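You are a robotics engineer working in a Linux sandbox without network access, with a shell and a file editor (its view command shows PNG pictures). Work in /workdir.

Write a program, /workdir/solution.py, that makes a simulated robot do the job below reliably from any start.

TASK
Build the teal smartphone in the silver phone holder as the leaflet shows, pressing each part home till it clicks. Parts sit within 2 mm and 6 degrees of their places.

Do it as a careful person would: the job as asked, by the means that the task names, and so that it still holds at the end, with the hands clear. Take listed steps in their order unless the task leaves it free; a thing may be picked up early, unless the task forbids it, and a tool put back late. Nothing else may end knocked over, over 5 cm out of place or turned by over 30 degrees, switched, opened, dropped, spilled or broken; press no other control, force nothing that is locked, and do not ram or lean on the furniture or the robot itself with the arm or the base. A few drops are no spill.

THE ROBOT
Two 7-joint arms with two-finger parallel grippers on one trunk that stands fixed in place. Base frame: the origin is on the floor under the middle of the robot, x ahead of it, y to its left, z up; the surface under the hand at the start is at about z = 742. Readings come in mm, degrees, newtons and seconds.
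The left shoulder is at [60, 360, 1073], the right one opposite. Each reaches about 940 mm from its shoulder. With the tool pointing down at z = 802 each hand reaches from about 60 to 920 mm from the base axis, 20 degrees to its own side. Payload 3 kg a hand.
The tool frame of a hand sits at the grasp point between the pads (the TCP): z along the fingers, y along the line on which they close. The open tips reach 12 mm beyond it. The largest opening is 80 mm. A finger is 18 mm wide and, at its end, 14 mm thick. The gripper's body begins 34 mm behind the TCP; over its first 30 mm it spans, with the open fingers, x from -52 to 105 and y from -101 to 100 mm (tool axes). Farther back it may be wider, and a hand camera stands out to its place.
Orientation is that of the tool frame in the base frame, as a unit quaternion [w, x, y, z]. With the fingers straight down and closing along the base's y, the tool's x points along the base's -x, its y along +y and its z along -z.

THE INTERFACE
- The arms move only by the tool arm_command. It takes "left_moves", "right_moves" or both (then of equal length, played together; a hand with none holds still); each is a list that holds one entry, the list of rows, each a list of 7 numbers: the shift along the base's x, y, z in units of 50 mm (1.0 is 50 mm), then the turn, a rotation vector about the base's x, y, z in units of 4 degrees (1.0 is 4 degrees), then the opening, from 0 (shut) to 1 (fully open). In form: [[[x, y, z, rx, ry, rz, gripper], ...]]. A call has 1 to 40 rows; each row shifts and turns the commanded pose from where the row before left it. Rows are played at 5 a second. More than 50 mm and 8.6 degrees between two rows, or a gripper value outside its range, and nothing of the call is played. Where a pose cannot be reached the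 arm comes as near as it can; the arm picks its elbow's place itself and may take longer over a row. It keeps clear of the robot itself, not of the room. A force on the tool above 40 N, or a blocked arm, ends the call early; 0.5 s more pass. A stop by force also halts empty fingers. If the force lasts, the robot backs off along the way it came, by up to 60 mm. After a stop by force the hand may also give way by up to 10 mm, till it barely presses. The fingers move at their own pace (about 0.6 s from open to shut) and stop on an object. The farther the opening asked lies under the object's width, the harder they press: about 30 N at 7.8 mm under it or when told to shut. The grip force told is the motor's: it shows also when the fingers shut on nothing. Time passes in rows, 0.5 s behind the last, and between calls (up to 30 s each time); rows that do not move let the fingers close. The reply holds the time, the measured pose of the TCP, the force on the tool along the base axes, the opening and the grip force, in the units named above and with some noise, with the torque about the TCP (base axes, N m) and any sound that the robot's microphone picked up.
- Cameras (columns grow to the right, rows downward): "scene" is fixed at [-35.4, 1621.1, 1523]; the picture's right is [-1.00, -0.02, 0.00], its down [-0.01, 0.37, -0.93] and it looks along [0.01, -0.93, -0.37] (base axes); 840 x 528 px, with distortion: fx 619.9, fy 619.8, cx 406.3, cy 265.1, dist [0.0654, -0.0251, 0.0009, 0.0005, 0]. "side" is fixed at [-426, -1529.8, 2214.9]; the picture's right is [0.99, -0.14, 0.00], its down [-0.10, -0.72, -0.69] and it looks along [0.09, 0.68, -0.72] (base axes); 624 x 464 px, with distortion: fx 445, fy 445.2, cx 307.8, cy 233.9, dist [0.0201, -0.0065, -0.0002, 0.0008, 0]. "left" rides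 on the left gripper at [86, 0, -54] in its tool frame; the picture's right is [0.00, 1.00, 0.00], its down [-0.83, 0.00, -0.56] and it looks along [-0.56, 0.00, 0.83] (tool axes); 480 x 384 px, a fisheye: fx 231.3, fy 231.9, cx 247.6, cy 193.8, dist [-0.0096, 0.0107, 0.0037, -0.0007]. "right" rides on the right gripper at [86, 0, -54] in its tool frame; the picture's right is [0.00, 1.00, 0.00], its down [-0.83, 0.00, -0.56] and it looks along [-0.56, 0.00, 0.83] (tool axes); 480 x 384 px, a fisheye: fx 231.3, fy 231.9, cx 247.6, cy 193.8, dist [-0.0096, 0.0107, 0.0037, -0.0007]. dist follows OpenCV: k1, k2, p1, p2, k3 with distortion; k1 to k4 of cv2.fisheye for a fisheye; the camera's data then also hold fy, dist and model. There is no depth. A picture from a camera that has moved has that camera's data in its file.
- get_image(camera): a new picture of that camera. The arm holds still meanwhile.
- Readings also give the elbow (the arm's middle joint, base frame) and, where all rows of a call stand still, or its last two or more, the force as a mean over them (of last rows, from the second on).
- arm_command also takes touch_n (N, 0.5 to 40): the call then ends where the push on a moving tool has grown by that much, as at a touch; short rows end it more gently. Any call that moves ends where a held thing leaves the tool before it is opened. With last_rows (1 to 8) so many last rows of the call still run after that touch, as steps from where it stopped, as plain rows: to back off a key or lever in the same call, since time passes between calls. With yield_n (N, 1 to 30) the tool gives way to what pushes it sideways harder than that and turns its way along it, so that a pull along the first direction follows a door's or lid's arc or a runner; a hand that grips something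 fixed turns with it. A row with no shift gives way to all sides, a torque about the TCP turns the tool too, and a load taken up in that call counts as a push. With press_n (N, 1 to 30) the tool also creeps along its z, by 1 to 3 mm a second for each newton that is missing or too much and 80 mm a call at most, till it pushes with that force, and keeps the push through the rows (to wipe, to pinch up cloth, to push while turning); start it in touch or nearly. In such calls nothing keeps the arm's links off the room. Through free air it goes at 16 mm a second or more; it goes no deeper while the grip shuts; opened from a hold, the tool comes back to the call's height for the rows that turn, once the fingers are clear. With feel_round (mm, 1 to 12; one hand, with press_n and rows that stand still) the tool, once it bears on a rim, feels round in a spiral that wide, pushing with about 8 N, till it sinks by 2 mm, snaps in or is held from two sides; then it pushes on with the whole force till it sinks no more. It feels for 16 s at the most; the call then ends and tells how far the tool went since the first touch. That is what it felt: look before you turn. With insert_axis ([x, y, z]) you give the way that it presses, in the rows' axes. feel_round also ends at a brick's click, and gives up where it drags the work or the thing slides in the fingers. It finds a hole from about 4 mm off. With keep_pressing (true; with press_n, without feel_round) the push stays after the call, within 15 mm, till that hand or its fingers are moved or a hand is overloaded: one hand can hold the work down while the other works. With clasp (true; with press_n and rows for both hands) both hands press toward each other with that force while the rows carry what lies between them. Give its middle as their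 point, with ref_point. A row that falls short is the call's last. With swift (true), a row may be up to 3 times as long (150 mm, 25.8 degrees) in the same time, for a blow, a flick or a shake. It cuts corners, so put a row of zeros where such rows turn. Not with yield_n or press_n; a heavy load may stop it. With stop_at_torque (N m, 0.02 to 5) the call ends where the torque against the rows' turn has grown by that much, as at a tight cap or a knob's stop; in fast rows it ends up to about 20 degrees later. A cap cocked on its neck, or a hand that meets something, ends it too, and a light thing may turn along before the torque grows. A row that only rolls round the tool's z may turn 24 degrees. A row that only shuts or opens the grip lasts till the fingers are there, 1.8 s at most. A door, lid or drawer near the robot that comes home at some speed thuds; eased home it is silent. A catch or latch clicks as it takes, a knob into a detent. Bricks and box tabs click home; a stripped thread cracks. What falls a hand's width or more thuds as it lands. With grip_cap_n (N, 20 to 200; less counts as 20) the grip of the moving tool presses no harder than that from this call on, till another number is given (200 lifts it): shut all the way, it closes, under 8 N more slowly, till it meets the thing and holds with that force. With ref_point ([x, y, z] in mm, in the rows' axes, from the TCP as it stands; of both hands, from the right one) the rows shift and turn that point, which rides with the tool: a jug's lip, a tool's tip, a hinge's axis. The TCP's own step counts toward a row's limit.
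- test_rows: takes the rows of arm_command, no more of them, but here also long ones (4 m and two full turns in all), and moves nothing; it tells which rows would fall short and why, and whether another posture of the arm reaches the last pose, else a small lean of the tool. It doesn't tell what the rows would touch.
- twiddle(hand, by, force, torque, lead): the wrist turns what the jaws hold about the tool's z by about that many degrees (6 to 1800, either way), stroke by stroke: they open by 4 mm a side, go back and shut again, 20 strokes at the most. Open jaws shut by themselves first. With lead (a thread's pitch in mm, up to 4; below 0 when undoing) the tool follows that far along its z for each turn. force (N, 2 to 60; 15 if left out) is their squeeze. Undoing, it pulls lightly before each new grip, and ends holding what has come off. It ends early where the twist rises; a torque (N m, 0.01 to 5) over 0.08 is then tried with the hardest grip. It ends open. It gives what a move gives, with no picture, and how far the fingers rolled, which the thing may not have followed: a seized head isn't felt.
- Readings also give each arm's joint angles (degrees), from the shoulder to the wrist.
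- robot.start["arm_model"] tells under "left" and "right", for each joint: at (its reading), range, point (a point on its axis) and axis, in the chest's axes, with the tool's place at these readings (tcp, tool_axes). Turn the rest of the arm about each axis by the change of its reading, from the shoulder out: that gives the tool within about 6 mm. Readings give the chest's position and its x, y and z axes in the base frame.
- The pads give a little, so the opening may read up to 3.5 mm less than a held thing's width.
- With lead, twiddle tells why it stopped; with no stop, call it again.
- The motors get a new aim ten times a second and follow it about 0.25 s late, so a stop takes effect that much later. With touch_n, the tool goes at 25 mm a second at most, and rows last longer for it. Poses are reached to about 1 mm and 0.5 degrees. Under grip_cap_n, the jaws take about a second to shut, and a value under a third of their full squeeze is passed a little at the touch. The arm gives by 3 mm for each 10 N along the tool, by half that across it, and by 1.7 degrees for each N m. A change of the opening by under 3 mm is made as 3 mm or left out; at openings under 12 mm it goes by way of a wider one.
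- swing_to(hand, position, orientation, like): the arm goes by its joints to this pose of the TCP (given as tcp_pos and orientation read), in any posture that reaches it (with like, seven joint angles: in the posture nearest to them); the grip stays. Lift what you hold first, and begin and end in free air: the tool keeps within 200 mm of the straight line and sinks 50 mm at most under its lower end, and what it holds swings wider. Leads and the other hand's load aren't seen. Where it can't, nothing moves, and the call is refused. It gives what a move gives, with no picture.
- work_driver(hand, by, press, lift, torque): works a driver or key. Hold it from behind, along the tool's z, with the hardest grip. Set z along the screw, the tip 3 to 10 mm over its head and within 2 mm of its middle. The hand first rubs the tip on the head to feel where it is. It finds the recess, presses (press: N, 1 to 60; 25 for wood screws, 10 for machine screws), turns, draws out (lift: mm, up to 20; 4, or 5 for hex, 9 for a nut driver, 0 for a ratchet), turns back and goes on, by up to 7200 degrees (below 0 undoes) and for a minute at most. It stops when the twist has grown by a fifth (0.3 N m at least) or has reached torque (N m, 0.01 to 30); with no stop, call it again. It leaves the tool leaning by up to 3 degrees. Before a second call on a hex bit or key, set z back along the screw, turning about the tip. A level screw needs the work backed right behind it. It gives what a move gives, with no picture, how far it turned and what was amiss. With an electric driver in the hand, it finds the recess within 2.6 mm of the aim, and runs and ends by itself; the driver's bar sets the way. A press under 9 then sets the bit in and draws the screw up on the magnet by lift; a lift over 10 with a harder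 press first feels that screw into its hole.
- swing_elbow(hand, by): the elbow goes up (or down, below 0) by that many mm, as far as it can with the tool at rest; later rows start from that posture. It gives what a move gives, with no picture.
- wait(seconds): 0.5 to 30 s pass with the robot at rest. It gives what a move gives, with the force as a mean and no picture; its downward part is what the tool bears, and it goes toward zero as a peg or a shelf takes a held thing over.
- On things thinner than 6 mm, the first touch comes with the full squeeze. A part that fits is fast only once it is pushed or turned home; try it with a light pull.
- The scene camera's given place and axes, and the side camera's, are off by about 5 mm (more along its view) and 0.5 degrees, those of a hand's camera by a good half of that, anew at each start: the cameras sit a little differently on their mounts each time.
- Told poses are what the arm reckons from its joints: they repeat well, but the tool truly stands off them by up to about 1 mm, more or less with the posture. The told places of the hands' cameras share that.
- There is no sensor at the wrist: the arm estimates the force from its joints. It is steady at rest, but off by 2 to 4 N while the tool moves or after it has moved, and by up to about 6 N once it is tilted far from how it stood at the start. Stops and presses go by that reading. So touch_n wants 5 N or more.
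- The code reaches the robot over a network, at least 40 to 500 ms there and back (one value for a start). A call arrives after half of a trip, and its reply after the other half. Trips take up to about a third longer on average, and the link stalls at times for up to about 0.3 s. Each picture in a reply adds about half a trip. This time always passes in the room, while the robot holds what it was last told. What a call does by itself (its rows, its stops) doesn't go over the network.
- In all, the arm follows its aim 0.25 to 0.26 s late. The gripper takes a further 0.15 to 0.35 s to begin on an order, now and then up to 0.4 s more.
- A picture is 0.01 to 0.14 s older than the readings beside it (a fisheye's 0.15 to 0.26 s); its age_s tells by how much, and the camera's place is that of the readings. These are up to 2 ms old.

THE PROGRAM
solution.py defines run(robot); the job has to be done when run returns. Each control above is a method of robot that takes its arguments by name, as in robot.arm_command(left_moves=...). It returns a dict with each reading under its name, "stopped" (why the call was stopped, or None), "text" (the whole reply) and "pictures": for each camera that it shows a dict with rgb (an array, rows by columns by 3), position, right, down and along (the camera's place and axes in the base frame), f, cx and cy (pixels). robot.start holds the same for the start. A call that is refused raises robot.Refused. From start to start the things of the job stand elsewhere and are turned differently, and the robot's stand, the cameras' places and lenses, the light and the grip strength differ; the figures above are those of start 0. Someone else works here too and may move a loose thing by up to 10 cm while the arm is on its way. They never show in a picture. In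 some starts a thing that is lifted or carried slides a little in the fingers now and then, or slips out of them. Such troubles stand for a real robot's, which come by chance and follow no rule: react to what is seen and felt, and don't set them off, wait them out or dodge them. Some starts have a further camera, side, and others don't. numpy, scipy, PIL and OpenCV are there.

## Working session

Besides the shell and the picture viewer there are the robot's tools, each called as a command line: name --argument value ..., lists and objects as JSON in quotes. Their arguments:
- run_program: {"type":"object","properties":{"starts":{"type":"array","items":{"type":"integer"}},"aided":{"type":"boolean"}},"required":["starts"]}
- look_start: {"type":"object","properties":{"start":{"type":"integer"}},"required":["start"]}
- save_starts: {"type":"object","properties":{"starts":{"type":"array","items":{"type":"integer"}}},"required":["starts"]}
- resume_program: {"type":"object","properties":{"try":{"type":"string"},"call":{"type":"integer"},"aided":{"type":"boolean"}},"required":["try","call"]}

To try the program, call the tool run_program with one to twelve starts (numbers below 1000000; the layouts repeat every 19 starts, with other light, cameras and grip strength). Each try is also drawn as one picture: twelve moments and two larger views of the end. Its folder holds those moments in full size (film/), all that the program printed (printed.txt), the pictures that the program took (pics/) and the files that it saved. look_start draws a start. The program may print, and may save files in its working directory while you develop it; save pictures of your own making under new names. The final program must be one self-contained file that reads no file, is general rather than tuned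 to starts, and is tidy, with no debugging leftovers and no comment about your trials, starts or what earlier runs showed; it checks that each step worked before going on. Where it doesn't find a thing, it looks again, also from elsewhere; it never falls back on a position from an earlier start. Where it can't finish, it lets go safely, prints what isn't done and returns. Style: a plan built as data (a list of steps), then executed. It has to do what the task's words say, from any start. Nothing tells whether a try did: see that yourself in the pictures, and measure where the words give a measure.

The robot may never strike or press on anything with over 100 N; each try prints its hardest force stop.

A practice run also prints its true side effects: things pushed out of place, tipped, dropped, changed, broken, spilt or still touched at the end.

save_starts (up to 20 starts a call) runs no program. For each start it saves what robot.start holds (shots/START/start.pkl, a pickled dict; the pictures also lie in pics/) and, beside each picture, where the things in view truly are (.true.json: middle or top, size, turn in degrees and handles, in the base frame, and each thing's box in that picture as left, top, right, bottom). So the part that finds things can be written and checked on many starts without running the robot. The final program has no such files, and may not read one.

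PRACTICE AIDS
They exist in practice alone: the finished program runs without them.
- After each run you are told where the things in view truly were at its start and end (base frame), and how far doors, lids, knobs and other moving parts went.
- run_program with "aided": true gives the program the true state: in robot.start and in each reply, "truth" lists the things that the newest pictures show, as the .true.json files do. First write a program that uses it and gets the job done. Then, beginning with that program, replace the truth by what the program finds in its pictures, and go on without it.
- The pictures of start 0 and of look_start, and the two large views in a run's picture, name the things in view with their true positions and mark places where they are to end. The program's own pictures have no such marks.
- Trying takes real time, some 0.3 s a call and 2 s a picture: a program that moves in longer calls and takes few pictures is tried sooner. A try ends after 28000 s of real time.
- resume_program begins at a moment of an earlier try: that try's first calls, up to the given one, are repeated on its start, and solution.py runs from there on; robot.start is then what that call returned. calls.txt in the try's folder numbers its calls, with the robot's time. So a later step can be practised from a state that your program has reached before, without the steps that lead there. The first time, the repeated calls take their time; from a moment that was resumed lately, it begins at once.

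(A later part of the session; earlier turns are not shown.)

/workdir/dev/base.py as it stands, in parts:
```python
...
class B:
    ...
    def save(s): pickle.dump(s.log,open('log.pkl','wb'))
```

run_program --starts '[1000,1001,1002,1003,1004,1005,1006,1007,1008,1009,1010,1011]'

```text
start 1000: the program ran to its end; ended at 1737 s after 1078 calls; force stops 0; side effects: none; picture: runs/055_start1000/film.png
truly, at the start (base frame, mm): phone frame middle [508.0, 34.0, 745.0], turned -94.0 degrees; main board middle [643.0, 171.0, 756.0], turned -95.0 degrees; charging board middle [428.0, 39.0, 748.0], turned -112.0 degrees; processor shield middle [640.0, -20.0, 744.0], turned 34.0 degrees; radio shield middle [630.0, -310.0, 744.0], turned -12.0 degrees; main camera middle [640.0, -224.0, 745.0], turned 79.0 degrees; wide camera middle [596.0, -154.0, 745.0], turned -128.0 degrees; zoom camera middle [404.0, -423.0, 745.0], turned -36.0 degrees; loudspeaker middle [590.0, -222.0, 745.0], turned -164.0 degrees; vibration unit middle [398.0, -148.0, 744.0], turned -84.0 degrees; slim battery middle [651.0, 261.0, 756.0], turned -95.0 degrees; back cover middle [491.0, 174.0, 748.0], turned 125.0 degrees; lens cap middle [571.0, -276.0, 744.0], turned 50.0 degrees; lens cap middle [444.0, -97.0, 744.0], turned 175.0 degrees; fingerprint reader middle [564.0, -318.0, 744.0], turned -17.0 degrees; board rest middle [643.0, 171.0, 747.0], turned -95.0 degrees
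truly, at the end (base frame, mm): phone frame middle [580.0, -80.0, 759.0], turned -90.0 degrees; main board middle [617.0, -80.0, 762.0], turned -90.0 degrees; charging board middle [526.0, -80.0, 762.0], turned -91.0 degrees; main camera middle [627.0, -64.0, 764.0], turned 90.0 degrees; wide camera middle [627.0, -80.0, 764.0], turned -180.0 degrees; zoom camera middle [627.0, -96.0, 764.0], turned 90.0 degrees; slim battery middle [567.0, -80.0, 762.0], turned -90.0 degrees; back cover middle [580.0, -80.0, 765.0], turned -90.0 degrees; lens cap middle [627.0, -80.0, 772.0], turned 68.0 degrees; lens cap middle [627.0, -96.0, 772.0], turned 57.0 degrees; lens cap middle [627.0, -64.0, 772.0], turned -178.0 degrees; fingerprint reader middle [596.0, -80.0, 772.0], turned -17.0 degrees; cleaning caddy middle [435.0, 565.0, 757.0], turned -90.0 degrees; swab tube middle [617.0, 535.0, 784.0], turned -90.0 degrees; dust brush middle [615.0, 475.0, 793.0], turned -90.0 degrees; screen cleaner bottle middle [620.0, 665.0, 791.0], turned -90.0 degrees
The phone is built.

start 1001: the program ran to its end; ended at 1773 s after 1054 calls; force stops 0; side effects: none; picture: runs/055_start1001/film.png
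truly, at the start (base frame, mm): phone frame middle [399.0, 156.0, 745.0], turned -159.0 degrees; main board middle [627.0, 279.0, 756.0], turned -95.0 degrees; charging board middle [606.0, 99.0, 745.0], turned -152.0 degrees; processor shield middle [565.0, -62.0, 744.0], turned 165.0 degrees; radio shield middle [365.0, -31.0, 744.0], turned 109.0 degrees; earpiece middle [492.0, -241.0, 745.0], turned 50.0 degrees; main camera middle [538.0, -142.0, 745.0], turned 129.0 degrees; wide camera middle [381.0, -337.0, 745.0], turned -176.0 degrees; zoom camera middle [486.0, 108.0, 745.0], turned -95.0 degrees; loudspeaker middle [379.0, 6.0, 745.0], turned 133.0 degrees; vibration unit middle [579.0, -235.0, 744.0], turned 127.0 degrees; headphone port middle [515.0, 146.0, 745.0], turned -169.0 degrees; slim battery middle [634.0, 369.0, 756.0], turned -95.0 degrees; back cover middle [404.0, 326.0, 748.0], turned 154.0 degrees; lens cap middle [625.0, -201.0, 744.0], turned -158.0 degrees; lens cap middle [548.0, -319.0, 744.0], turned -49.0 degrees
truly, at the end (base frame, mm): phone frame middle [530.0, 20.0, 759.0], turned -90.0 degrees; main board middle [566.0, 20.0, 762.0], turned -90.0 degrees; charging board middle [475.0, 20.0, 762.0], turned -90.0 degrees; main camera middle [577.0, 36.0, 764.0], turned 180.0 degrees; wide camera middle [577.0, 20.0, 764.0], turned -180.0 degrees; zoom camera middle [577.0, 4.0, 764.0], turned -90.0 degrees; slim battery middle [516.0, 20.0, 762.0], turned -90.0 degrees; back cover middle [530.0, 20.0, 765.0], turned -90.0 degrees; lens cap middle [577.0, 4.0, 772.0], turned -108.0 degrees; lens cap middle [577.0, 20.0, 772.0], turned -22.0 degrees; lens cap middle [577.0, 36.0, 772.0], turned -176.0 degrees; fingerprint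 reader middle [546.0, 20.0, 772.0], turned -99.0 degrees; cleaning caddy middle [385.0, 665.0, 757.0], turned -90.0 degrees; dust brush middle [565.0, 575.0, 793.0], turned -90.0 degrees; swab tube middle [567.0, 635.0, 784.0], turned -90.0 degrees; spray cap middle [570.0, 700.0, 756.0], turned -90.0 degrees
main camera: the right hand was stopped: stopped in row 4 (right hand): the held thing left the tool; the commanded pose is now the measured one; trying again
The phone is built.

start 1002: the program ran to its end; ended at 1657 s after 1076 calls; force stops 0; side effects: none; picture: runs/055_start1002/film.png
truly, at the start (base frame, mm): phone frame middle [443.0, 339.0, 745.0], turned -92.0 degrees; main board middle [604.0, 230.0, 756.0], turned -105.0 degrees; charging board middle [431.0, -76.0, 750.0], turned -29.0 degrees; processor shield middle [581.0, -301.0, 744.0], turned 39.0 degrees; radio shield middle [381.0, -121.0, 744.0], turned 69.0 degrees; earpiece middle [546.0, -159.0, 745.0], turned -157.0 degrees; main camera middle [571.0, -121.0, 745.0], turned -31.0 degrees; wide camera middle [482.0, -274.0, 745.0], turned -49.0 degrees; zoom camera middle [649.0, 53.0, 745.0], turned -22.0 degrees; loudspeaker middle [613.0, -133.0, 745.0], turned 47.0 degrees; vibration unit middle [347.0, -363.0, 744.0], turned 63.0 degrees; headphone port middle [606.0, -247.0, 745.0], turned -55.0 degrees; slim battery middle [627.0, 317.0, 756.0], turned -105.0 degrees; back cover middle [423.0, 70.0, 748.0], turned 119.0 degrees; lens cap middle [504.0, -143.0, 744.0], turned 34.0 degrees; lens cap middle [647.0, -56.0, 744.0], turned -61.0 degrees
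truly, at the end (base frame, mm): phone frame middle [530.0, -30.0, 759.0], turned -90.0 degrees; main board middle [566.0, -30.0, 762.0], turned -90.0 degrees; charging board middle [475.0, -30.0, 762.0], turned -90.0 degrees; slim battery middle [516.0, -30.0, 762.0], turned -90.0 degrees; back cover middle [530.0, -30.0, 765.0], turned -90.0 degrees; lens cap middle [576.0, -46.0, 772.0], turned 54.0 degrees; lens cap middle [576.0, -14.0, 772.0], turned -133.0 degrees; lens cap middle [576.0, -30.0, 772.0], turned 127.0 degrees; fingerprint reader middle [546.0, -30.0, 772.0], turned -92.0 degrees; cleaning caddy middle [385.0, 615.0, 757.0], turned -90.0 degrees; dust brush middle [565.0, 525.0, 793.0], turned -90.0 degrees; swab tube middle [567.0, 585.0, 784.0], turned -90.0 degrees; spray cap middle [570.0, 650.0, 756.0], turned -90.0 degrees; screen cleaner bottle middle [570.0, 715.0, 791.0], turned -90.0 degrees
The phone is built.

start 1003: the program ran to its end; ended at 1953 s after 1136 calls; force stops 0; side effects: none; picture: runs/055_start1003/film.png
truly, at the start (base frame, mm): phone frame middle [602.0, 28.0, 745.0], turned 121.0 degrees; main board middle [749.0, 181.0, 756.0], turned -84.0 degrees; charging board middle [608.0, -147.0, 745.0], turned 156.0 degrees; processor shield middle [621.0, -269.0, 744.0], turned 18.0 degrees; radio shield middle [802.0, -270.0, 744.0], turned 63.0 degrees; earpiece middle [510.0, -338.0, 745.0], turned 157.0 degrees; main camera middle [635.0, -306.0, 745.0], turned 166.0 degrees; wide camera middle [595.0, -330.0, 745.0], turned -66.0 degrees; zoom camera middle [502.0, -96.0, 745.0], turned 102.0 degrees; loudspeaker middle [740.0, -194.0, 745.0], turned -171.0 degrees; vibration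 unit middle [692.0, -224.0, 744.0], turned 2.0 degrees; headphone port middle [497.0, -261.0, 745.0], turned 24.0 degrees; slim battery middle [740.0, 270.0, 756.0], turned -84.0 degrees; back cover middle [617.0, 233.0, 748.0], turned -1.0 degrees; lens cap middle [663.0, -398.0, 744.0], turned -5.0 degrees; lens cap middle [546.0, -247.0, 744.0], turned 163.0 degrees
truly, at the end (base frame, mm): phone frame middle [680.0, -80.0, 759.0], turned -90.0 degrees; main board middle [716.0, -80.0, 762.0], turned -90.0 degrees; charging board middle [625.0, -80.0, 762.0], turned -90.0 degrees; main camera middle [726.0, -64.0, 764.0], turned 179.0 degrees; wide camera middle [726.0, -80.0, 764.0], turned -91.0 degrees; zoom camera middle [726.0, -96.0, 764.0], turned 90.0 degrees; slim battery middle [666.0, -80.0, 762.0], turned -89.0 degrees; back cover middle [680.0, -80.0, 765.0], turned -90.0 degrees; lens cap middle [726.0, -96.0, 772.0], turned 47.0 degrees; lens cap middle [726.0, -80.0, 772.0], turned -92.0 degrees; fingerprint reader middle [696.0, -80.0, 772.0], turned -155.0 degrees; cleaning caddy middle [535.0, 565.0, 757.0], turned -90.0 degrees; swab tube middle [717.0, 535.0, 784.0], turned -90.0 degrees; dust brush middle [715.0, 475.0, 793.0], turned -90.0 degrees; screen cleaner bottle middle [720.0, 665.0, 791.0], turned -90.0 degrees; spray cap middle [720.0, 600.0, 756.0], turned -90.0 degrees
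The phone is built.

start 1004: the program ran to its end; ended at 1707 s after 1040 calls; force stops 0; side effects: none; picture: runs/055_start1004/film.png
truly, at the start (base frame, mm): phone frame middle [487.0, -38.0, 745.0], turned 72.0 degrees; main board middle [638.0, -32.0, 756.0], turned -80.0 degrees; charging board middle [654.0, -252.0, 745.0], turned -169.0 degrees; processor shield middle [411.0, -208.0, 744.0], turned -140.0 degrees; radio shield middle [441.0, -497.0, 744.0], turned -1.0 degrees; main camera middle [669.0, -505.0, 745.0], turned 7.0 degrees; wide camera middle [532.0, -483.0, 745.0], turned -75.0 degrees; zoom camera middle [637.0, -366.0, 745.0], turned -129.0 degrees; loudspeaker middle [489.0, -349.0, 745.0], turned 110.0 degrees; slim battery middle [623.0, 57.0, 756.0], turned -80.0 degrees; back cover middle [472.0, 159.0, 748.0], turned 18.0 degrees; lens cap middle [360.0, -208.0, 744.0], turned 22.0 degrees; fingerprint reader middle [590.0, -365.0, 744.0], turned 70.0 degrees; board rest middle [638.0, -32.0, 747.0], turned -80.0 degrees
truly, at the end (base frame, mm): phone frame middle [530.0, -180.0, 759.0], turned -90.0 degrees; main board middle [566.0, -180.0, 762.0], turned -90.0 degrees; charging board middle [475.0, -180.0, 762.0], turned -90.0 degrees; processor shield middle [555.0, -165.0, 763.0], turned -89.0 degrees; wide camera middle [576.0, -180.0, 764.0], turned -90.0 degrees; zoom camera middle [577.0, -196.0, 764.0], turned -91.0 degrees; loudspeaker middle [475.0, -166.0, 764.0], turned 91.0 degrees; vibration unit middle [475.0, -190.0, 763.0], turned 90.0 degrees; headphone port middle [475.0, -200.0, 763.0], turned -89.0 degrees; slim battery middle [516.0, -180.0, 762.0], turned -90.0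 degrees; back cover middle [530.0, -180.0, 765.0], turned -90.0 degrees; lens cap middle [576.0, -180.0, 772.0], turned -131.0 degrees; lens cap middle [576.0, -196.0, 772.0], turned -97.0 degrees; lens cap middle [576.0, -164.0, 772.0], turned 33.0 degrees; fingerprint reader middle [546.0, -180.0, 772.0], turned 67.0 degrees; cleaning caddy middle [385.0, 465.0, 757.0], turned -90.0 degrees
main camera: it slid in the fingers; trying again
The phone is built.

start 1005: the program ran to its end; ended at 1843 s after 1145 calls; force stops 0; side effects: none; picture: runs/055_start1005/film.png
truly, at the start (base frame, mm): phone frame middle [568.0, 283.0, 745.0], turned 145.0 degrees; main board middle [688.0, 171.0, 756.0], turned -88.0 degrees; charging board middle [510.0, 142.0, 756.0], turned 60.0 degrees; processor shield middle [471.0, -221.0, 744.0], turned -24.0 degrees; radio shield middle [534.0, -194.0, 744.0], turned 41.0 degrees; earpiece middle [458.0, -123.0, 745.0], turned 175.0 degrees; main camera middle [501.0, -35.0, 745.0], turned -2.0 degrees; wide camera middle [536.0, -388.0, 745.0], turned 66.0 degrees; zoom camera middle [673.0, -386.0, 745.0], turned 78.0 degrees; loudspeaker middle [662.0, -190.0, 745.0], turned 165.0 degrees; slim battery middle [684.0, 261.0, 756.0], turned -88.0 degrees; back cover middle [520.0, 149.0, 748.0], turned -80.0 degrees; lens cap middle [576.0, -251.0, 744.0], turned 13.0 degrees; lens cap middle [431.0, -285.0, 743.0], turned -134.0 degrees; fingerprint reader middle [508.0, -337.0, 744.0], turned -64.0 degrees; board rest middle [688.0, 171.0, 747.0], turned -88.0 degrees
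truly, at the end (base frame, mm): phone frame middle [630.0, -80.0, 759.0], turned -90.0 degrees; main board middle [666.0, -80.0, 762.0], turned -90.0 degrees; charging board middle [575.0, -80.0, 762.0], turned -90.0 degrees; main camera middle [676.0, -64.0, 764.0], turned -1.0 degrees; wide camera middle [676.0, -80.0, 764.0], turned -1.0 degrees; zoom camera middle [676.0, -96.0, 764.0], turned 89.0 degrees; slim battery middle [616.0, -80.0, 762.0], turned -90.0 degrees; back cover middle [630.0, -80.0, 765.0], turned -90.0 degrees; lens cap middle [676.0, -64.0, 772.0], turned 94.0 degrees; lens cap middle [676.0, -80.0, 772.0], turned 62.0 degrees; fingerprint reader middle [646.0, -80.0, 772.0], turned -65.0 degrees; cleaning caddy middle [485.0, 565.0, 757.0], turned -90.0 degrees; swab tube middle [667.0, 535.0, 784.0], turned -90.0 degrees; dust brush middle [665.0, 475.0, 793.0], turned -90.0 degrees; screen cleaner bottle middle [670.0, 665.0, 791.0], turned -90.0 degrees; spray cap middle [670.0, 600.0, 756.0], turned -90.0 degrees
The phone is built.

start 1006: the program ran to its end; ended at 1871 s after 1143 calls; force stops 0; side effects: none; picture: runs/055_start1006/film.png
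truly, at the start (base frame, mm): phone frame middle [474.0, 35.0, 745.0], turned 97.0 degrees; main board middle [588.0, 120.0, 756.0], turned -93.0 degrees; charging board middle [484.0, 206.0, 756.0], turned 51.0 degrees; processor shield middle [656.0, -102.0, 744.0], turned 109.0 degrees; radio shield middle [643.0, -136.0, 744.0], turned 82.0 degrees; earpiece middle [529.0, -316.0, 745.0], turned -45.0 degrees; main camera middle [509.0, -193.0, 745.0], turned 20.0 degrees; wide camera middle [450.0, -197.0, 745.0], turned -150.0 degrees; zoom camera middle [370.0, 94.0, 745.0], turned 137.0 degrees; loudspeaker middle [542.0, -464.0, 745.0], turned -8.0 degrees; vibration unit middle [555.0, -364.0, 744.0], turned -158.0 degrees; headphone port middle [346.0, -158.0, 745.0], turned 63.0 degrees; slim battery middle [593.0, 210.0, 756.0], turned -93.0 degrees; back cover middle [429.0, 186.0, 748.0], turned -68.0 degrees; lens cap middle [400.0, -124.0, 744.0], turned 75.0 degrees; lens cap middle [401.0, -184.0, 744.0], turned -94.0 degrees
truly, at the end (base frame, mm): phone frame middle [530.0, -80.0, 759.0], turned -90.0 degrees; main board middle [566.0, -80.0, 762.0], turned -89.0 degrees; charging board middle [475.0, -80.0, 762.0], turned -90.0 degrees; main camera middle [576.0, -64.0, 764.0], turned 0.0 degrees; wide camera middle [577.0, -80.0, 764.0], turned 179.0 degrees; zoom camera middle [577.0, -96.0, 764.0], turned 89.0 degrees; back cover middle [530.0, -80.0, 765.0], turned -90.0 degrees; lens cap middle [577.0, -96.0, 772.0], turned 82.0 degrees; lens cap middle [577.0, -64.0, 772.0], turned -78.0 degrees; lens cap middle [577.0, -80.0, 772.0], turned 31.0 degrees; fingerprint reader middle [546.0, -80.0, 772.0], turned -68.0 degrees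; cleaning caddy middle [385.0, 565.0, 757.0], turned -90.0 degrees; swab tube middle [567.0, 535.0, 784.0], turned -90.0 degrees; dust brush middle [565.0, 475.0, 793.0], turned -90.0 degrees; screen cleaner bottle middle [570.0, 665.0, 791.0], turned -90.0 degrees; spray cap middle [570.0, 600.0, 756.0], turned -90.0 degrees
The phone is built.

start 1007: the program ran to its end; ended at 1918 s after 1197 calls; force stops 0; side effects: none; picture: runs/055_start1007/film.png
truly, at the start (base frame, mm): phone frame middle [537.0, 46.0, 745.0], turned -97.0 degrees; main board middle [718.0, 179.0, 756.0], turned -106.0 degrees; charging board middle [566.0, 235.0, 745.0], turned 33.0 degrees; processor shield middle [515.0, -375.0, 744.0], turned -106.0 degrees; radio shield middle [669.0, -393.0, 744.0], turned -179.0 degrees; earpiece middle [647.0, -242.0, 745.0], turned 136.0 degrees; main camera middle [757.0, -155.0, 745.0], turned 26.0 degrees; wide camera middle [555.0, -247.0, 745.0], turned -16.0 degrees; zoom camera middle [609.0, -263.0, 745.0], turned -68.0 degrees; loudspeaker middle [467.0, -417.0, 745.0], turned -18.0 degrees; vibration unit middle [531.0, -307.0, 744.0], turned -51.0 degrees; headphone port middle [477.0, -24.0, 745.0], turned 63.0 degrees; slim battery middle [743.0, 265.0, 756.0], turned -106.0 degrees; back cover middle [508.0, 150.0, 748.0], turned -100.0 degrees; lens cap middle [511.0, -189.0, 744.0], turned -142.0 degrees; lens cap middle [556.0, -383.0, 744.0], turned 98.0 degrees
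truly, at the end (base frame, mm): phone frame middle [630.0, -80.0, 759.0], turned -90.0 degrees; main board middle [666.0, -80.0, 762.0], turned -90.0 degrees; charging board middle [575.0, -80.0, 762.0], turned -90.0 degrees; processor shield middle [656.0, -65.0, 763.0], turned -90.0 degrees; main camera middle [677.0, -64.0, 764.0], turned 89.0 degrees; zoom camera middle [677.0, -96.0, 764.0], turned -91.0 degrees; loudspeaker middle [575.0, -66.0, 764.0], turned 90.0 degrees; slim battery middle [616.0, -80.0, 762.0], turned -90.0 degrees; back cover middle [630.0, -80.0, 765.0], turned -90.0 degrees; lens cap middle [677.0, -80.0, 772.0], turned -120.0 degrees; lens cap middle [677.0, -96.0, 772.0], turned 114.0 degrees; fingerprint reader middle [646.0, -80.0, 772.0], turned -34.0 degrees; cleaning caddy middle [485.0, 565.0, 757.0], turned -90.0 degrees; swab tube middle [667.0, 535.0, 784.0], turned -90.0 degrees; dust brush middle [665.0, 475.0, 793.0], turned -90.0 degrees; screen cleaner bottle middle [670.0, 665.0, 791.0], turned -90.0 degrees
phone frame: the right hand was stopped: stopped in row 4 (right hand): the held thing left the tool; the commanded pose is now the measured one; trying again
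phone frame: the left hand was stopped: stopped in row 6 (left hand): the held thing left the tool; the commanded pose is now the measured one; trying again
The phone is built.

start 1008: the program ran to its end; ended at 1751 s after 1096 calls; force stops 1, the hardest at 40 N; side effects: none; picture: runs/055_start1008/film.png
truly, at the start (base frame, mm): phone frame middle [404.0, 34.0, 745.0], turned -8.0 degrees; main board middle [581.0, 125.0, 756.0], turned -90.0 degrees; charging board middle [431.0, -217.0, 745.0], turned 0.0 degrees; processor shield middle [654.0, -124.0, 744.0], turned 102.0 degrees; radio shield middle [584.0, -205.0, 744.0], turned 66.0 degrees; earpiece middle [519.0, -387.0, 745.0], turned -147.0 degrees; main camera middle [348.0, -167.0, 745.0], turned 132.0 degrees; wide camera middle [435.0, -289.0, 745.0], turned 69.0 degrees; zoom camera middle [462.0, -328.0, 745.0], turned -179.0 degrees; loudspeaker middle [505.0, -58.0, 745.0], turned 66.0 degrees; vibration unit middle [521.0, -334.0, 744.0], turned 144.0 degrees; slim battery middle [582.0, 215.0, 756.0], turned -90.0 degrees; back cover middle [756.0, 180.0, 748.0], turned 20.0 degrees; lens cap middle [556.0, -322.0, 744.0], turned -101.0 degrees; lens cap middle [486.0, -231.0, 744.0], turned 99.0 degrees; lens cap middle [516.0, -241.0, 744.0], turned -32.0 degrees
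truly, at the end (base frame, mm): phone frame middle [530.0, -130.0, 759.0], turned -90.0 degrees; main board middle [566.0, -130.0, 762.0], turned -90.0 degrees; charging board middle [475.0, -130.0, 762.0], turned -90.0 degrees; main camera middle [576.0, -114.0, 764.0], turned -179.0 degrees; wide camera middle [576.0, -130.0, 764.0], turned 0.0 degrees; zoom camera middle [576.0, -146.0, 764.0], turned -90.0 degrees; slim battery middle [516.0, -130.0, 762.0], turned -90.0 degrees; back cover middle [530.0, -130.0, 765.0], turned -90.0 degrees; lens cap middle [576.0, -130.0, 772.0], turned -74.0 degrees; lens cap middle [576.0, -146.0, 772.0], turned 123.0 degrees; lens cap middle [576.0, -114.0, 772.0], turned 27.0 degrees; fingerprint reader middle [546.0, -130.0, 772.0], turned 115.0 degrees; cleaning caddy middle [385.0, 515.0, 757.0], turned -90.0 degrees; screen cleaner bottle middle [570.0, 615.0, 791.0], turned -90.0 degrees; swab tube middle [567.0, 485.0, 784.0], turned -90.0 degrees; spray cap middle [570.0, 550.0, 756.0], turned -90.0 degrees
fingerprint reader: the right hand was stopped: stopped in row 2 (right hand): the force on the tool passed its limit at 40 N (the readings are from after the stop); the commanded pose is now the measured one; trying again
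The phone is built.

start 1009: the program ran to its end; ended at 2289 s after 1254 calls; force stops 0; side effects: none; picture: runs/055_start1009/film.png
truly, at the start (base frame, mm): phone frame middle [580.0, 172.0, 745.0], turned 120.0 degrees; main board middle [737.0, 28.0, 756.0], turned -87.0 degrees; charging board middle [511.0, -103.0, 745.0], turned 4.0 degrees; processor shield middle [540.0, -463.0, 744.0], turned 56.0 degrees; earpiece middle [493.0, 2.0, 745.0], turned -83.0 degrees; main camera middle [522.0, -171.0, 745.0], turned 63.0 degrees; wide camera middle [588.0, -471.0, 745.0], turned 24.0 degrees; zoom camera middle [708.0, -314.0, 745.0], turned 48.0 degrees; loudspeaker middle [536.0, -353.0, 745.0], turned -179.0 degrees; vibration unit middle [589.0, -60.0, 744.0], turned -1.0 degrees; headphone port middle [604.0, -598.0, 745.0], turned -41.0 degrees; slim battery middle [733.0, 118.0, 756.0], turned -87.0 degrees; back cover middle [618.0, 33.0, 748.0], turned 82.0 degrees; lens cap middle [481.0, -423.0, 743.0], turned 23.0 degrees; lens cap middle [561.0, -530.0, 744.0], turned 84.0 degrees; fingerprint reader middle [587.0, -357.0, 744.0], turned -129.0 degrees
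truly, at the end (base frame, mm): phone frame middle [680.0, -180.0, 759.0], turned -90.0 degrees; main board middle [716.0, -180.0, 762.0], turned -90.0 degrees; charging board middle [625.0, -180.0, 762.0], turned -90.0 degrees; slim battery middle [666.0, -180.0, 762.0], turned -90.0 degrees; back cover middle [680.0, -180.0, 765.0], turned -90.0 degrees; cleaning caddy middle [535.0, 465.0, 757.0], turned -90.0 degrees; screen cleaner bottle middle [720.0, 565.0, 791.0], turned -90.0 degrees; spray cap middle [720.0, 500.0, 756.0], turned -90.0 degrees; swab tube middle [717.0, 435.0, 784.0], turned -90.0 degrees; dust brush middle [715.0, 375.0, 793.0], turned -90.0 degrees
processor shield: it slid in the fingers; trying again
battery: the right hand was stopped: stopped in row 24 (right hand): the held thing left the tool; the commanded pose is now the measured one; trying again
The phone is built.

start 1010: the program ran to its end; ended at 2092 s after 1077 calls; force stops 0; side effects: none; picture: runs/055_start1010/film.png
truly, at the start (base frame, mm): phone frame middle [403.0, 4.0, 745.0], turned -2.0 degrees; main board middle [593.0, 174.0, 756.0], turned -90.0 degrees; charging board middle [436.0, -254.0, 745.0], turned -91.0 degrees; processor shield middle [614.0, -15.0, 744.0], turned -99.0 degrees; radio shield middle [535.0, -344.0, 744.0], turned -131.0 degrees; earpiece middle [400.0, -118.0, 745.0], turned -2.0 degrees; main camera middle [599.0, -425.0, 745.0], turned 94.0 degrees; wide camera middle [416.0, -355.0, 745.0], turned -4.0 degrees; zoom camera middle [520.0, -174.0, 745.0], turned -158.0 degrees; loudspeaker middle [684.0, -199.0, 745.0], turned 179.0 degrees; vibration unit middle [452.0, -394.0, 744.0], turned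 149.0 degrees; headphone port middle [397.0, -183.0, 745.0], turned 138.0 degrees; slim battery middle [594.0, 264.0, 756.0], turned -90.0 degrees; back cover middle [455.0, 206.0, 748.0], turned -15.0 degrees; lens cap middle [428.0, -171.0, 744.0], turned 71.0 degrees; lens cap middle [394.0, -423.0, 744.0], turned 142.0 degrees
truly, at the end (base frame, mm): phone frame middle [530.0, -80.0, 759.0], turned -90.0 degrees; main board middle [566.0, -80.0, 762.0], turned -90.0 degrees; charging board middle [475.0, -80.0, 762.0], turned -90.0 degrees; zoom camera middle [577.0, -96.0, 764.0], turned -90.0 degrees; slim battery middle [516.0, -80.0, 762.0], turned -90.0 degrees; back cover middle [530.0, -80.0, 765.0], turned -90.0 degrees; lens cap middle [577.0, -64.0, 772.0], turned 68.0 degrees; lens cap middle [576.0, -96.0, 772.0], turned -166.0 degrees; lens cap middle [577.0, -80.0, 772.0], turned 97.0 degrees; fingerprint reader middle [546.0, -80.0, 772.0], turned -128.0 degrees; cleaning caddy middle [385.0, 565.0, 757.0], turned -90.0 degrees; swab tube middle [567.0, 535.0, 784.0], turned -90.0 degrees; dust brush middle [565.0, 475.0, 793.0], turned -90.0 degrees; screen cleaner bottle middle [570.0, 665.0, 791.0], turned -90.0 degrees; spray cap middle [570.0, 600.0, 756.0], turned -90.0 degrees; leaflet middle [733.0, 780.0, 875.0], turned -90.0 degrees
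processor shield: the fingers did not close on it squarely; trying again
The phone is built.

start 1011: the program ran to its end; ended at 1785 s after 1106 calls; force stops 0; side effects: none; picture: runs/055_start1011/film.png
truly, at the start (base frame, mm): phone frame middle [369.0, 19.0, 745.0], turned -165.0 degrees; main board middle [620.0, 120.0, 756.0], turned -94.0 degrees; charging board middle [515.0, 16.0, 745.0], turned -177.0 degrees; processor shield middle [434.0, -253.0, 744.0], turned 177.0 degrees; radio shield middle [551.0, -390.0, 744.0], turned 108.0 degrees; earpiece middle [467.0, 27.0, 745.0], turned -111.0 degrees; main camera middle [461.0, -378.0, 745.0], turned 83.0 degrees; wide camera middle [485.0, -214.0, 745.0], turned 137.0 degrees; zoom camera middle [656.0, -74.0, 745.0], turned 7.0 degrees; loudspeaker middle [379.0, -149.0, 745.0], turned 87.0 degrees; vibration unit middle [656.0, -110.0, 744.0], turned 54.0 degrees; headphone port middle [449.0, -337.0, 745.0], turned -52.0 degrees; slim battery middle [626.0, 210.0, 756.0], turned -94.0 degrees; back cover middle [500.0, 157.0, 748.0], turned 2.0 degrees; lens cap middle [572.0, -163.0, 744.0], turned 45.0 degrees; lens cap middle [356.0, -289.0, 744.0], turned 6.0 degrees
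truly, at the end (base frame, mm): phone frame middle [530.0, -79.0, 759.0], turned -90.0 degrees; main board middle [566.0, -79.0, 762.0], turned -90.0 degrees; charging board middle [475.0, -79.0, 762.0], turned -90.0 degrees; main camera middle [576.0, -63.0, 764.0], turned 90.0 degrees; zoom camera middle [576.0, -95.0, 764.0], turned 89.0 degrees; slim battery middle [516.0, -79.0, 762.0], turned -90.0 degrees; back cover middle [530.0, -79.0, 765.0], turned -90.0 degrees; lens cap middle [576.0, -79.0, 772.0], turned 47.0 degrees; lens cap middle [576.0, -63.0, 772.0], turned 42.0 degrees; lens cap middle [576.0, -95.0, 772.0], turned 155.0 degrees; fingerprint reader middle [546.0, -79.0, 772.0], turned -114.0 degrees; cleaning caddy middle [385.0, 565.0, 757.0], turned -90.0 degrees; swab tube middle [567.0, 535.0, 784.0], turned -90.0 degrees; dust brush middle [565.0, 475.0, 793.0], turned -90.0 degrees; screen cleaner bottle middle [570.0, 665.0, 791.0], turned -90.0 degrees; spray cap middle [570.0, 600.0, 756.0], turned -90.0 degrees
The phone is built.
```

```bash
cd /workdir; ls runs | grep 055; ls runs/055_start1009; ls runs/055_start1009/film; wc -l solution.py; md5sum solution.py
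```

```text
055_start1000
055_start1001
055_start1002
055_start1003
055_start1004
055_start1005
055_start1006
055_start1007
055_start1008
055_start1009
055_start1010
055_start1011
calls.txt
film
film.png
pics
printed.txt
solution.py
00_0s.png
01_63s.png
02_123s.png
03_227s.png
04_357s.png
05_557s.png
06_847s.png
07_1045s.png
08_1284s.png
09_1581s.png
10_1946s.png
11_2289s.png
1824 solution.py
562fa6ca33e4ca20a8912bdbb4d0d23d  solution.py
```

View /workdir/runs/055_start1009/film.png

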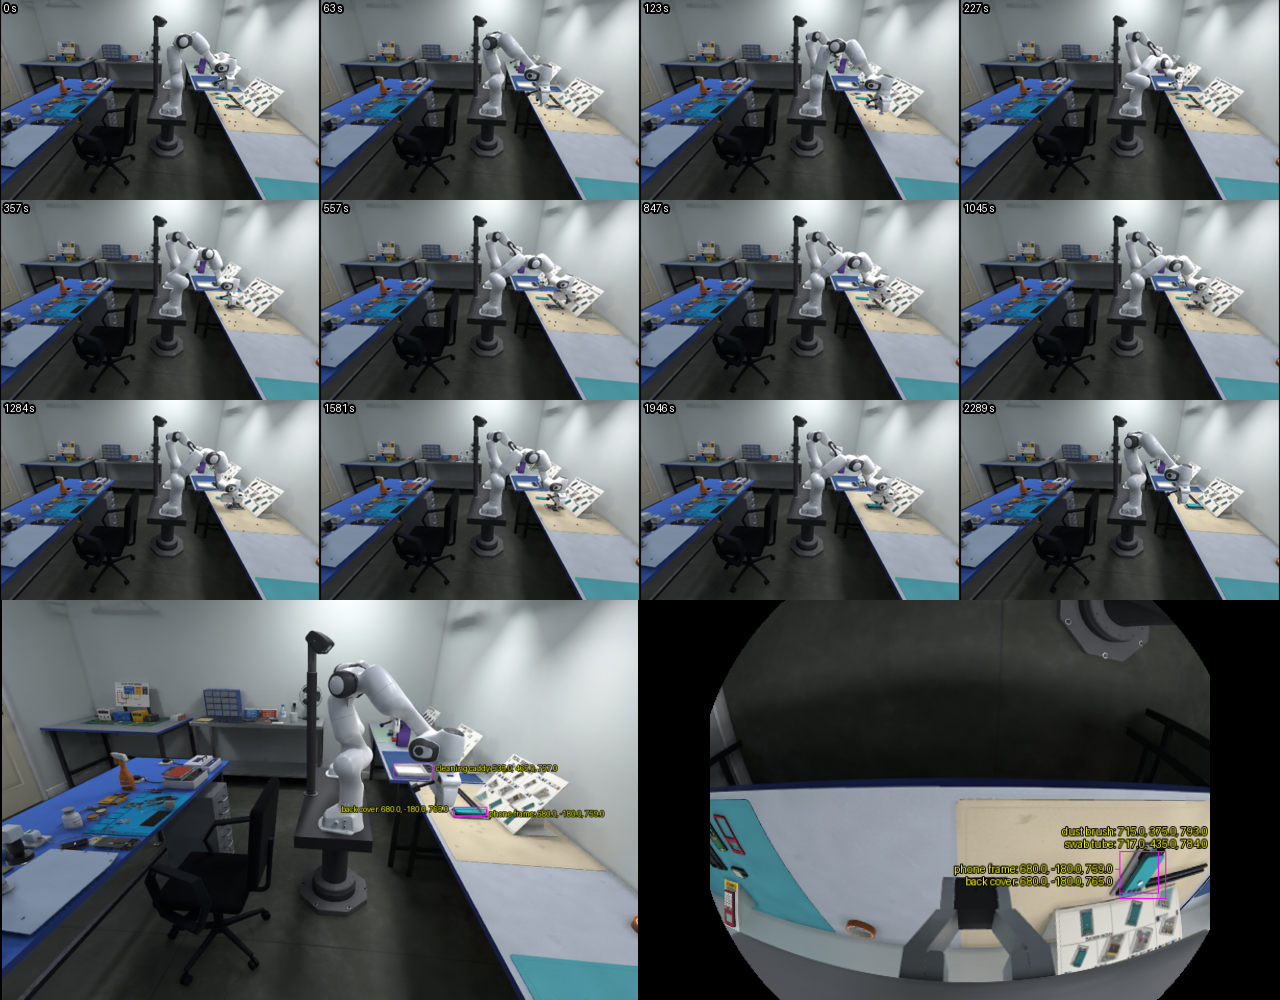

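```bash
cd /workdir; for s in 1000 1001 1002 1003 1004 1005 1006 1007 1008 1009 1010 1011; do cmp solution.py runs/055_start$s/solution.py; echo "== $s"; cat runs/055_start$s/printed.txt | tail -12; ls runs/055_start$s/pics | grep png | tail -4; done
```

```text
== 1000
The phone is built.
975_right.png
978_right.png
994_right.png
996_right.png
== 1001
main camera: the right hand was stopped: stopped in row 4 (right hand): the held thing left the tool; the commanded pose is now the measured one; trying again
The phone is built.
966_right.png
968_right.png
983_right.png
987_right.png
== 1002
The phone is built.
967_left.png
969_left.png
984_left.png
986_left.png
== 1003
The phone is built.
950_right.png
952_right.png
987_right.png
989_right.png
== 1004
main camera: it slid in the fingers; trying again
The phone is built.
968_right.png
971_right.png
985_right.png
987_right.png
== 1005
The phone is built.
978_right.png
981_right.png
997_right.png
999_right.png
== 1006
The phone is built.
961_left.png
965_left.png
985_left.png
987_left.png
== 1007
phone frame: the right hand was stopped: stopped in row 4 (right hand): the held thing left the tool; the commanded pose is now the measured one; trying again
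phone frame: the left hand was stopped: stopped in row 6 (left hand): the held thing left the tool; the commanded pose is now the measured one; trying again
The phone is built.
977_left.png
979_left.png
996_left.png
998_left.png
== 1008
fingerprint reader: the right hand was stopped: stopped in row 2 (right hand): the force on the tool passed its limit at 40 N (the readings are from after the stop); the commanded pose is now the measured one; trying again
The phone is built.
966_right.png
969_right.png
985_right.png
987_right.png
== 1009
processor shield: it slid in the fingers; trying again
battery: the right hand was stopped: stopped in row 24 (right hand): the held thing left the tool; the commanded pose is now the measured one; trying again
The phone is built.
959_right.png
973_right.png
977_right.png
998_right.png
== 1010
processor shield: the fingers did not close on it squarely; trying again
The phone is built.
974_left.png
976_left.png
989_left.png
991_left.png
== 1011
The phone is built.
973_right.png
975_right.png
989_right.png
993_right.png
```

```bash
cd /workdir; cat > /tmp/mont.py <<'E'
import glob, os, re
from PIL import Image, ImageDraw
ims=[]
for s in range(1000,1012):
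    fs=glob.glob(f'runs/055_start{s}/pics/*.png')
    fs=[f for f in fs if re.search(r'_(left|right)\.png$',f)]
    fs.sort(key=lambda f:int(os.path.basename(f).split('_')[0]))
    print(s,[os.path.basename(f) for f in fs[-5:]])
    im=Image.open(fs[-1]).convert('RGB')
    ImageDraw.Draw(im).text((4,4),f'{s} {os.path.basename(fs[-1])}',fill=(255,255,0))
    ims.append(im)
W,H=ims[0].size
M=Image.new('RGB',(W*4,H*3))
for i,im in enumerate(ims): M.paste(im,((i%4)*W,(i//4)*H))
M.save('/tmp/end_montage.png')
E
python3 /tmp/mont.py; tail -5 runs/055_start1009/calls.txt | cut -c1-200
```

```text
1000 ['1094_right.png', '1104_right.png', '1107_right.png', '1123_right.png', '1125_right.png']
1001 ['1069_right.png', '1083_right.png', '1086_right.png', '1102_right.png', '1104_right.png']
1002 ['1088_left.png', '1102_left.png', '1105_left.png', '1121_left.png', '1124_left.png']
1003 ['1152_right.png', '1166_right.png', '1169_right.png', '1184_right.png', '1186_right.png']
1004 ['1054_right.png', '1067_right.png', '1070_right.png', '1086_right.png', '1088_right.png']
1005 ['1161_right.png', '1171_right.png', '1174_right.png', '1190_right.png', '1192_right.png']
1006 ['1157_right.png', '1171_right.png', '1174_right.png', '1190_right.png', '1192_right.png']
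1007 ['1214_right.png', '1224_right.png', '1227_right.png', '1244_right.png', '1246_right.png']
1008 ['1118_right.png', '1128_right.png', '1131_right.png', '1143_right.png', '1145_right.png']
1009 ['1272_right.png', '1287_right.png', '1290_right.png', '1306_right.png', '1308_right.png']
1010 ['1093_right.png', '1107_right.png', '1111_right.png', '1126_right.png', '1128_right.png']
1011 ['1116_right.png', '1131_right.png', '1134_right.png', '1150_right.png', '1152_right.png']
1250 2278.8 s arm_command
1251 2280.2 s arm_command
1252 2281.7 s arm_command
1253 2282.9 s arm_command
1254 2288.4 s arm_command
```

View /tmp/end_montage.png

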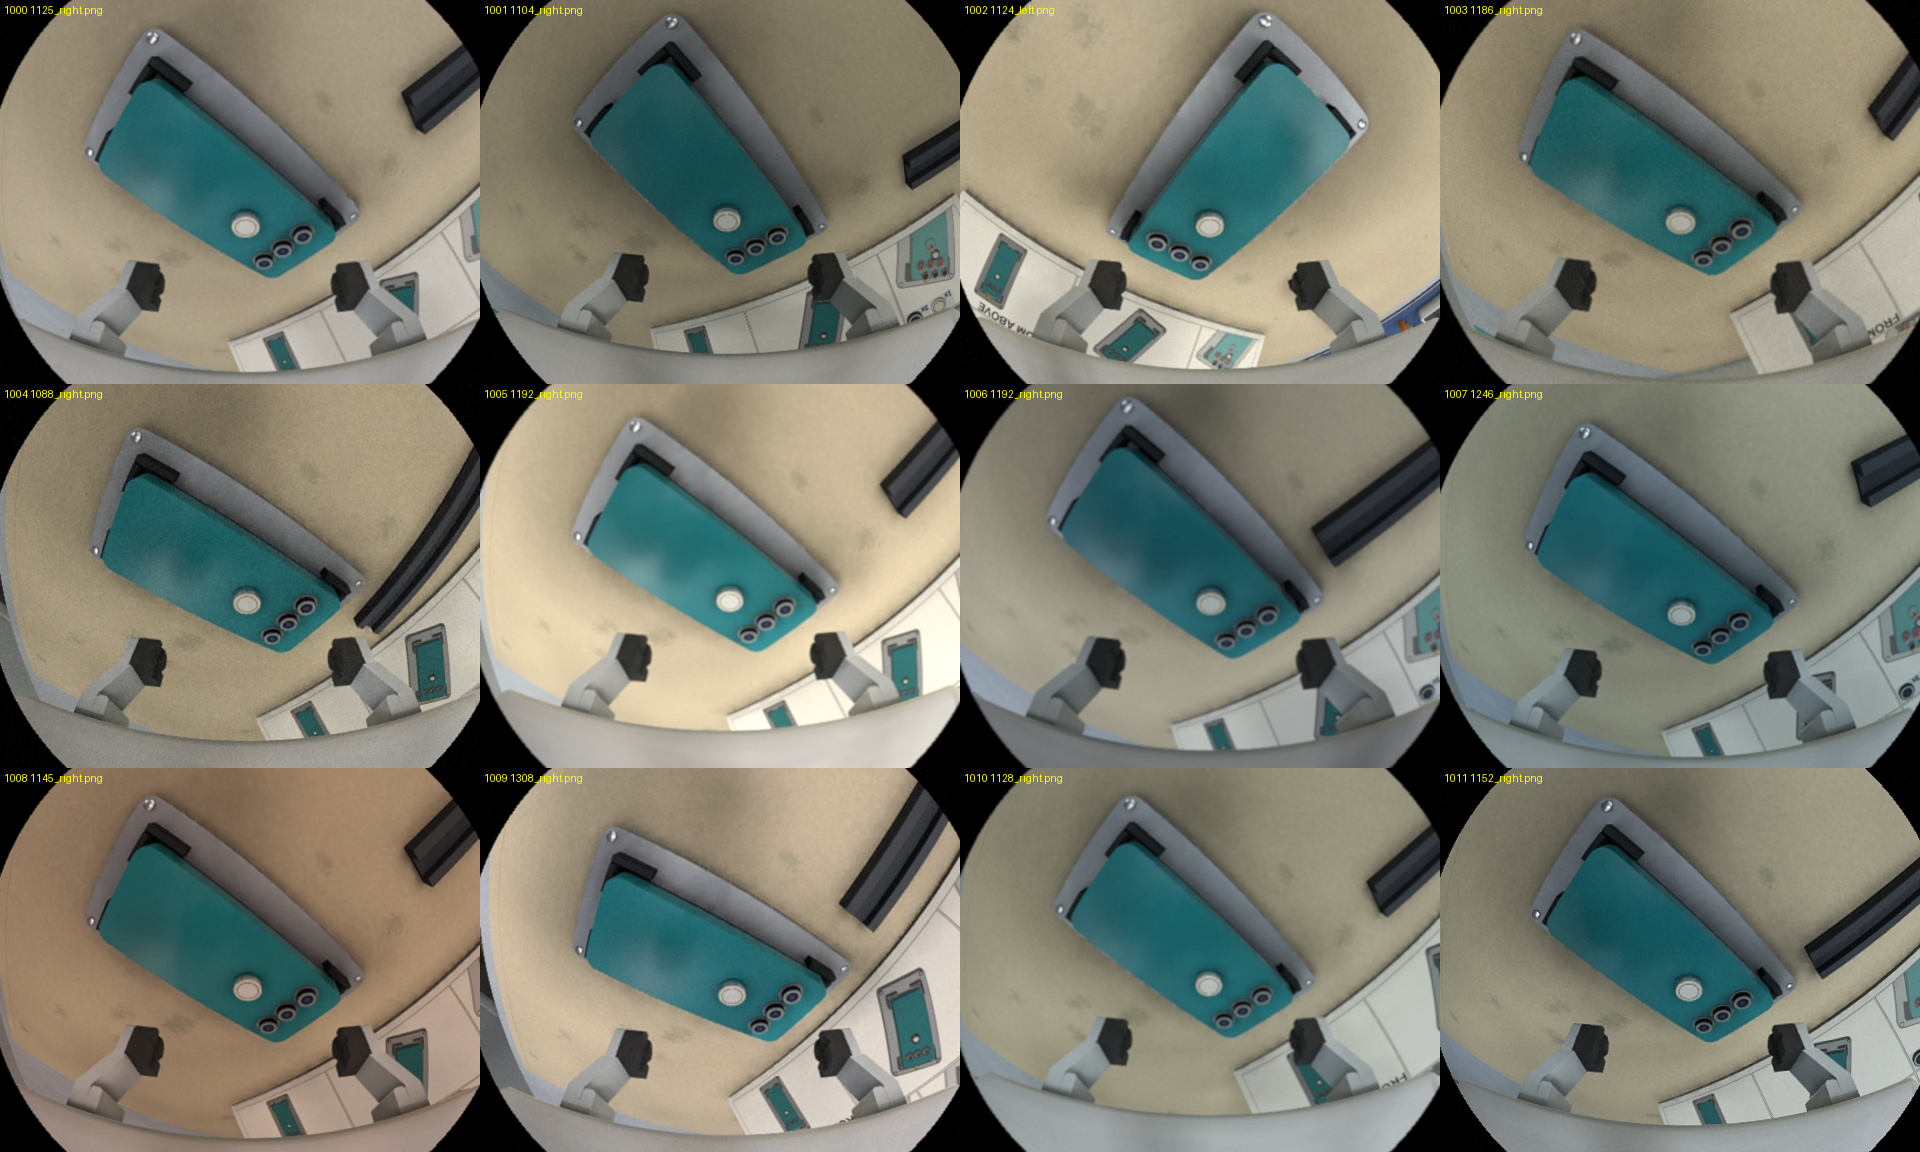

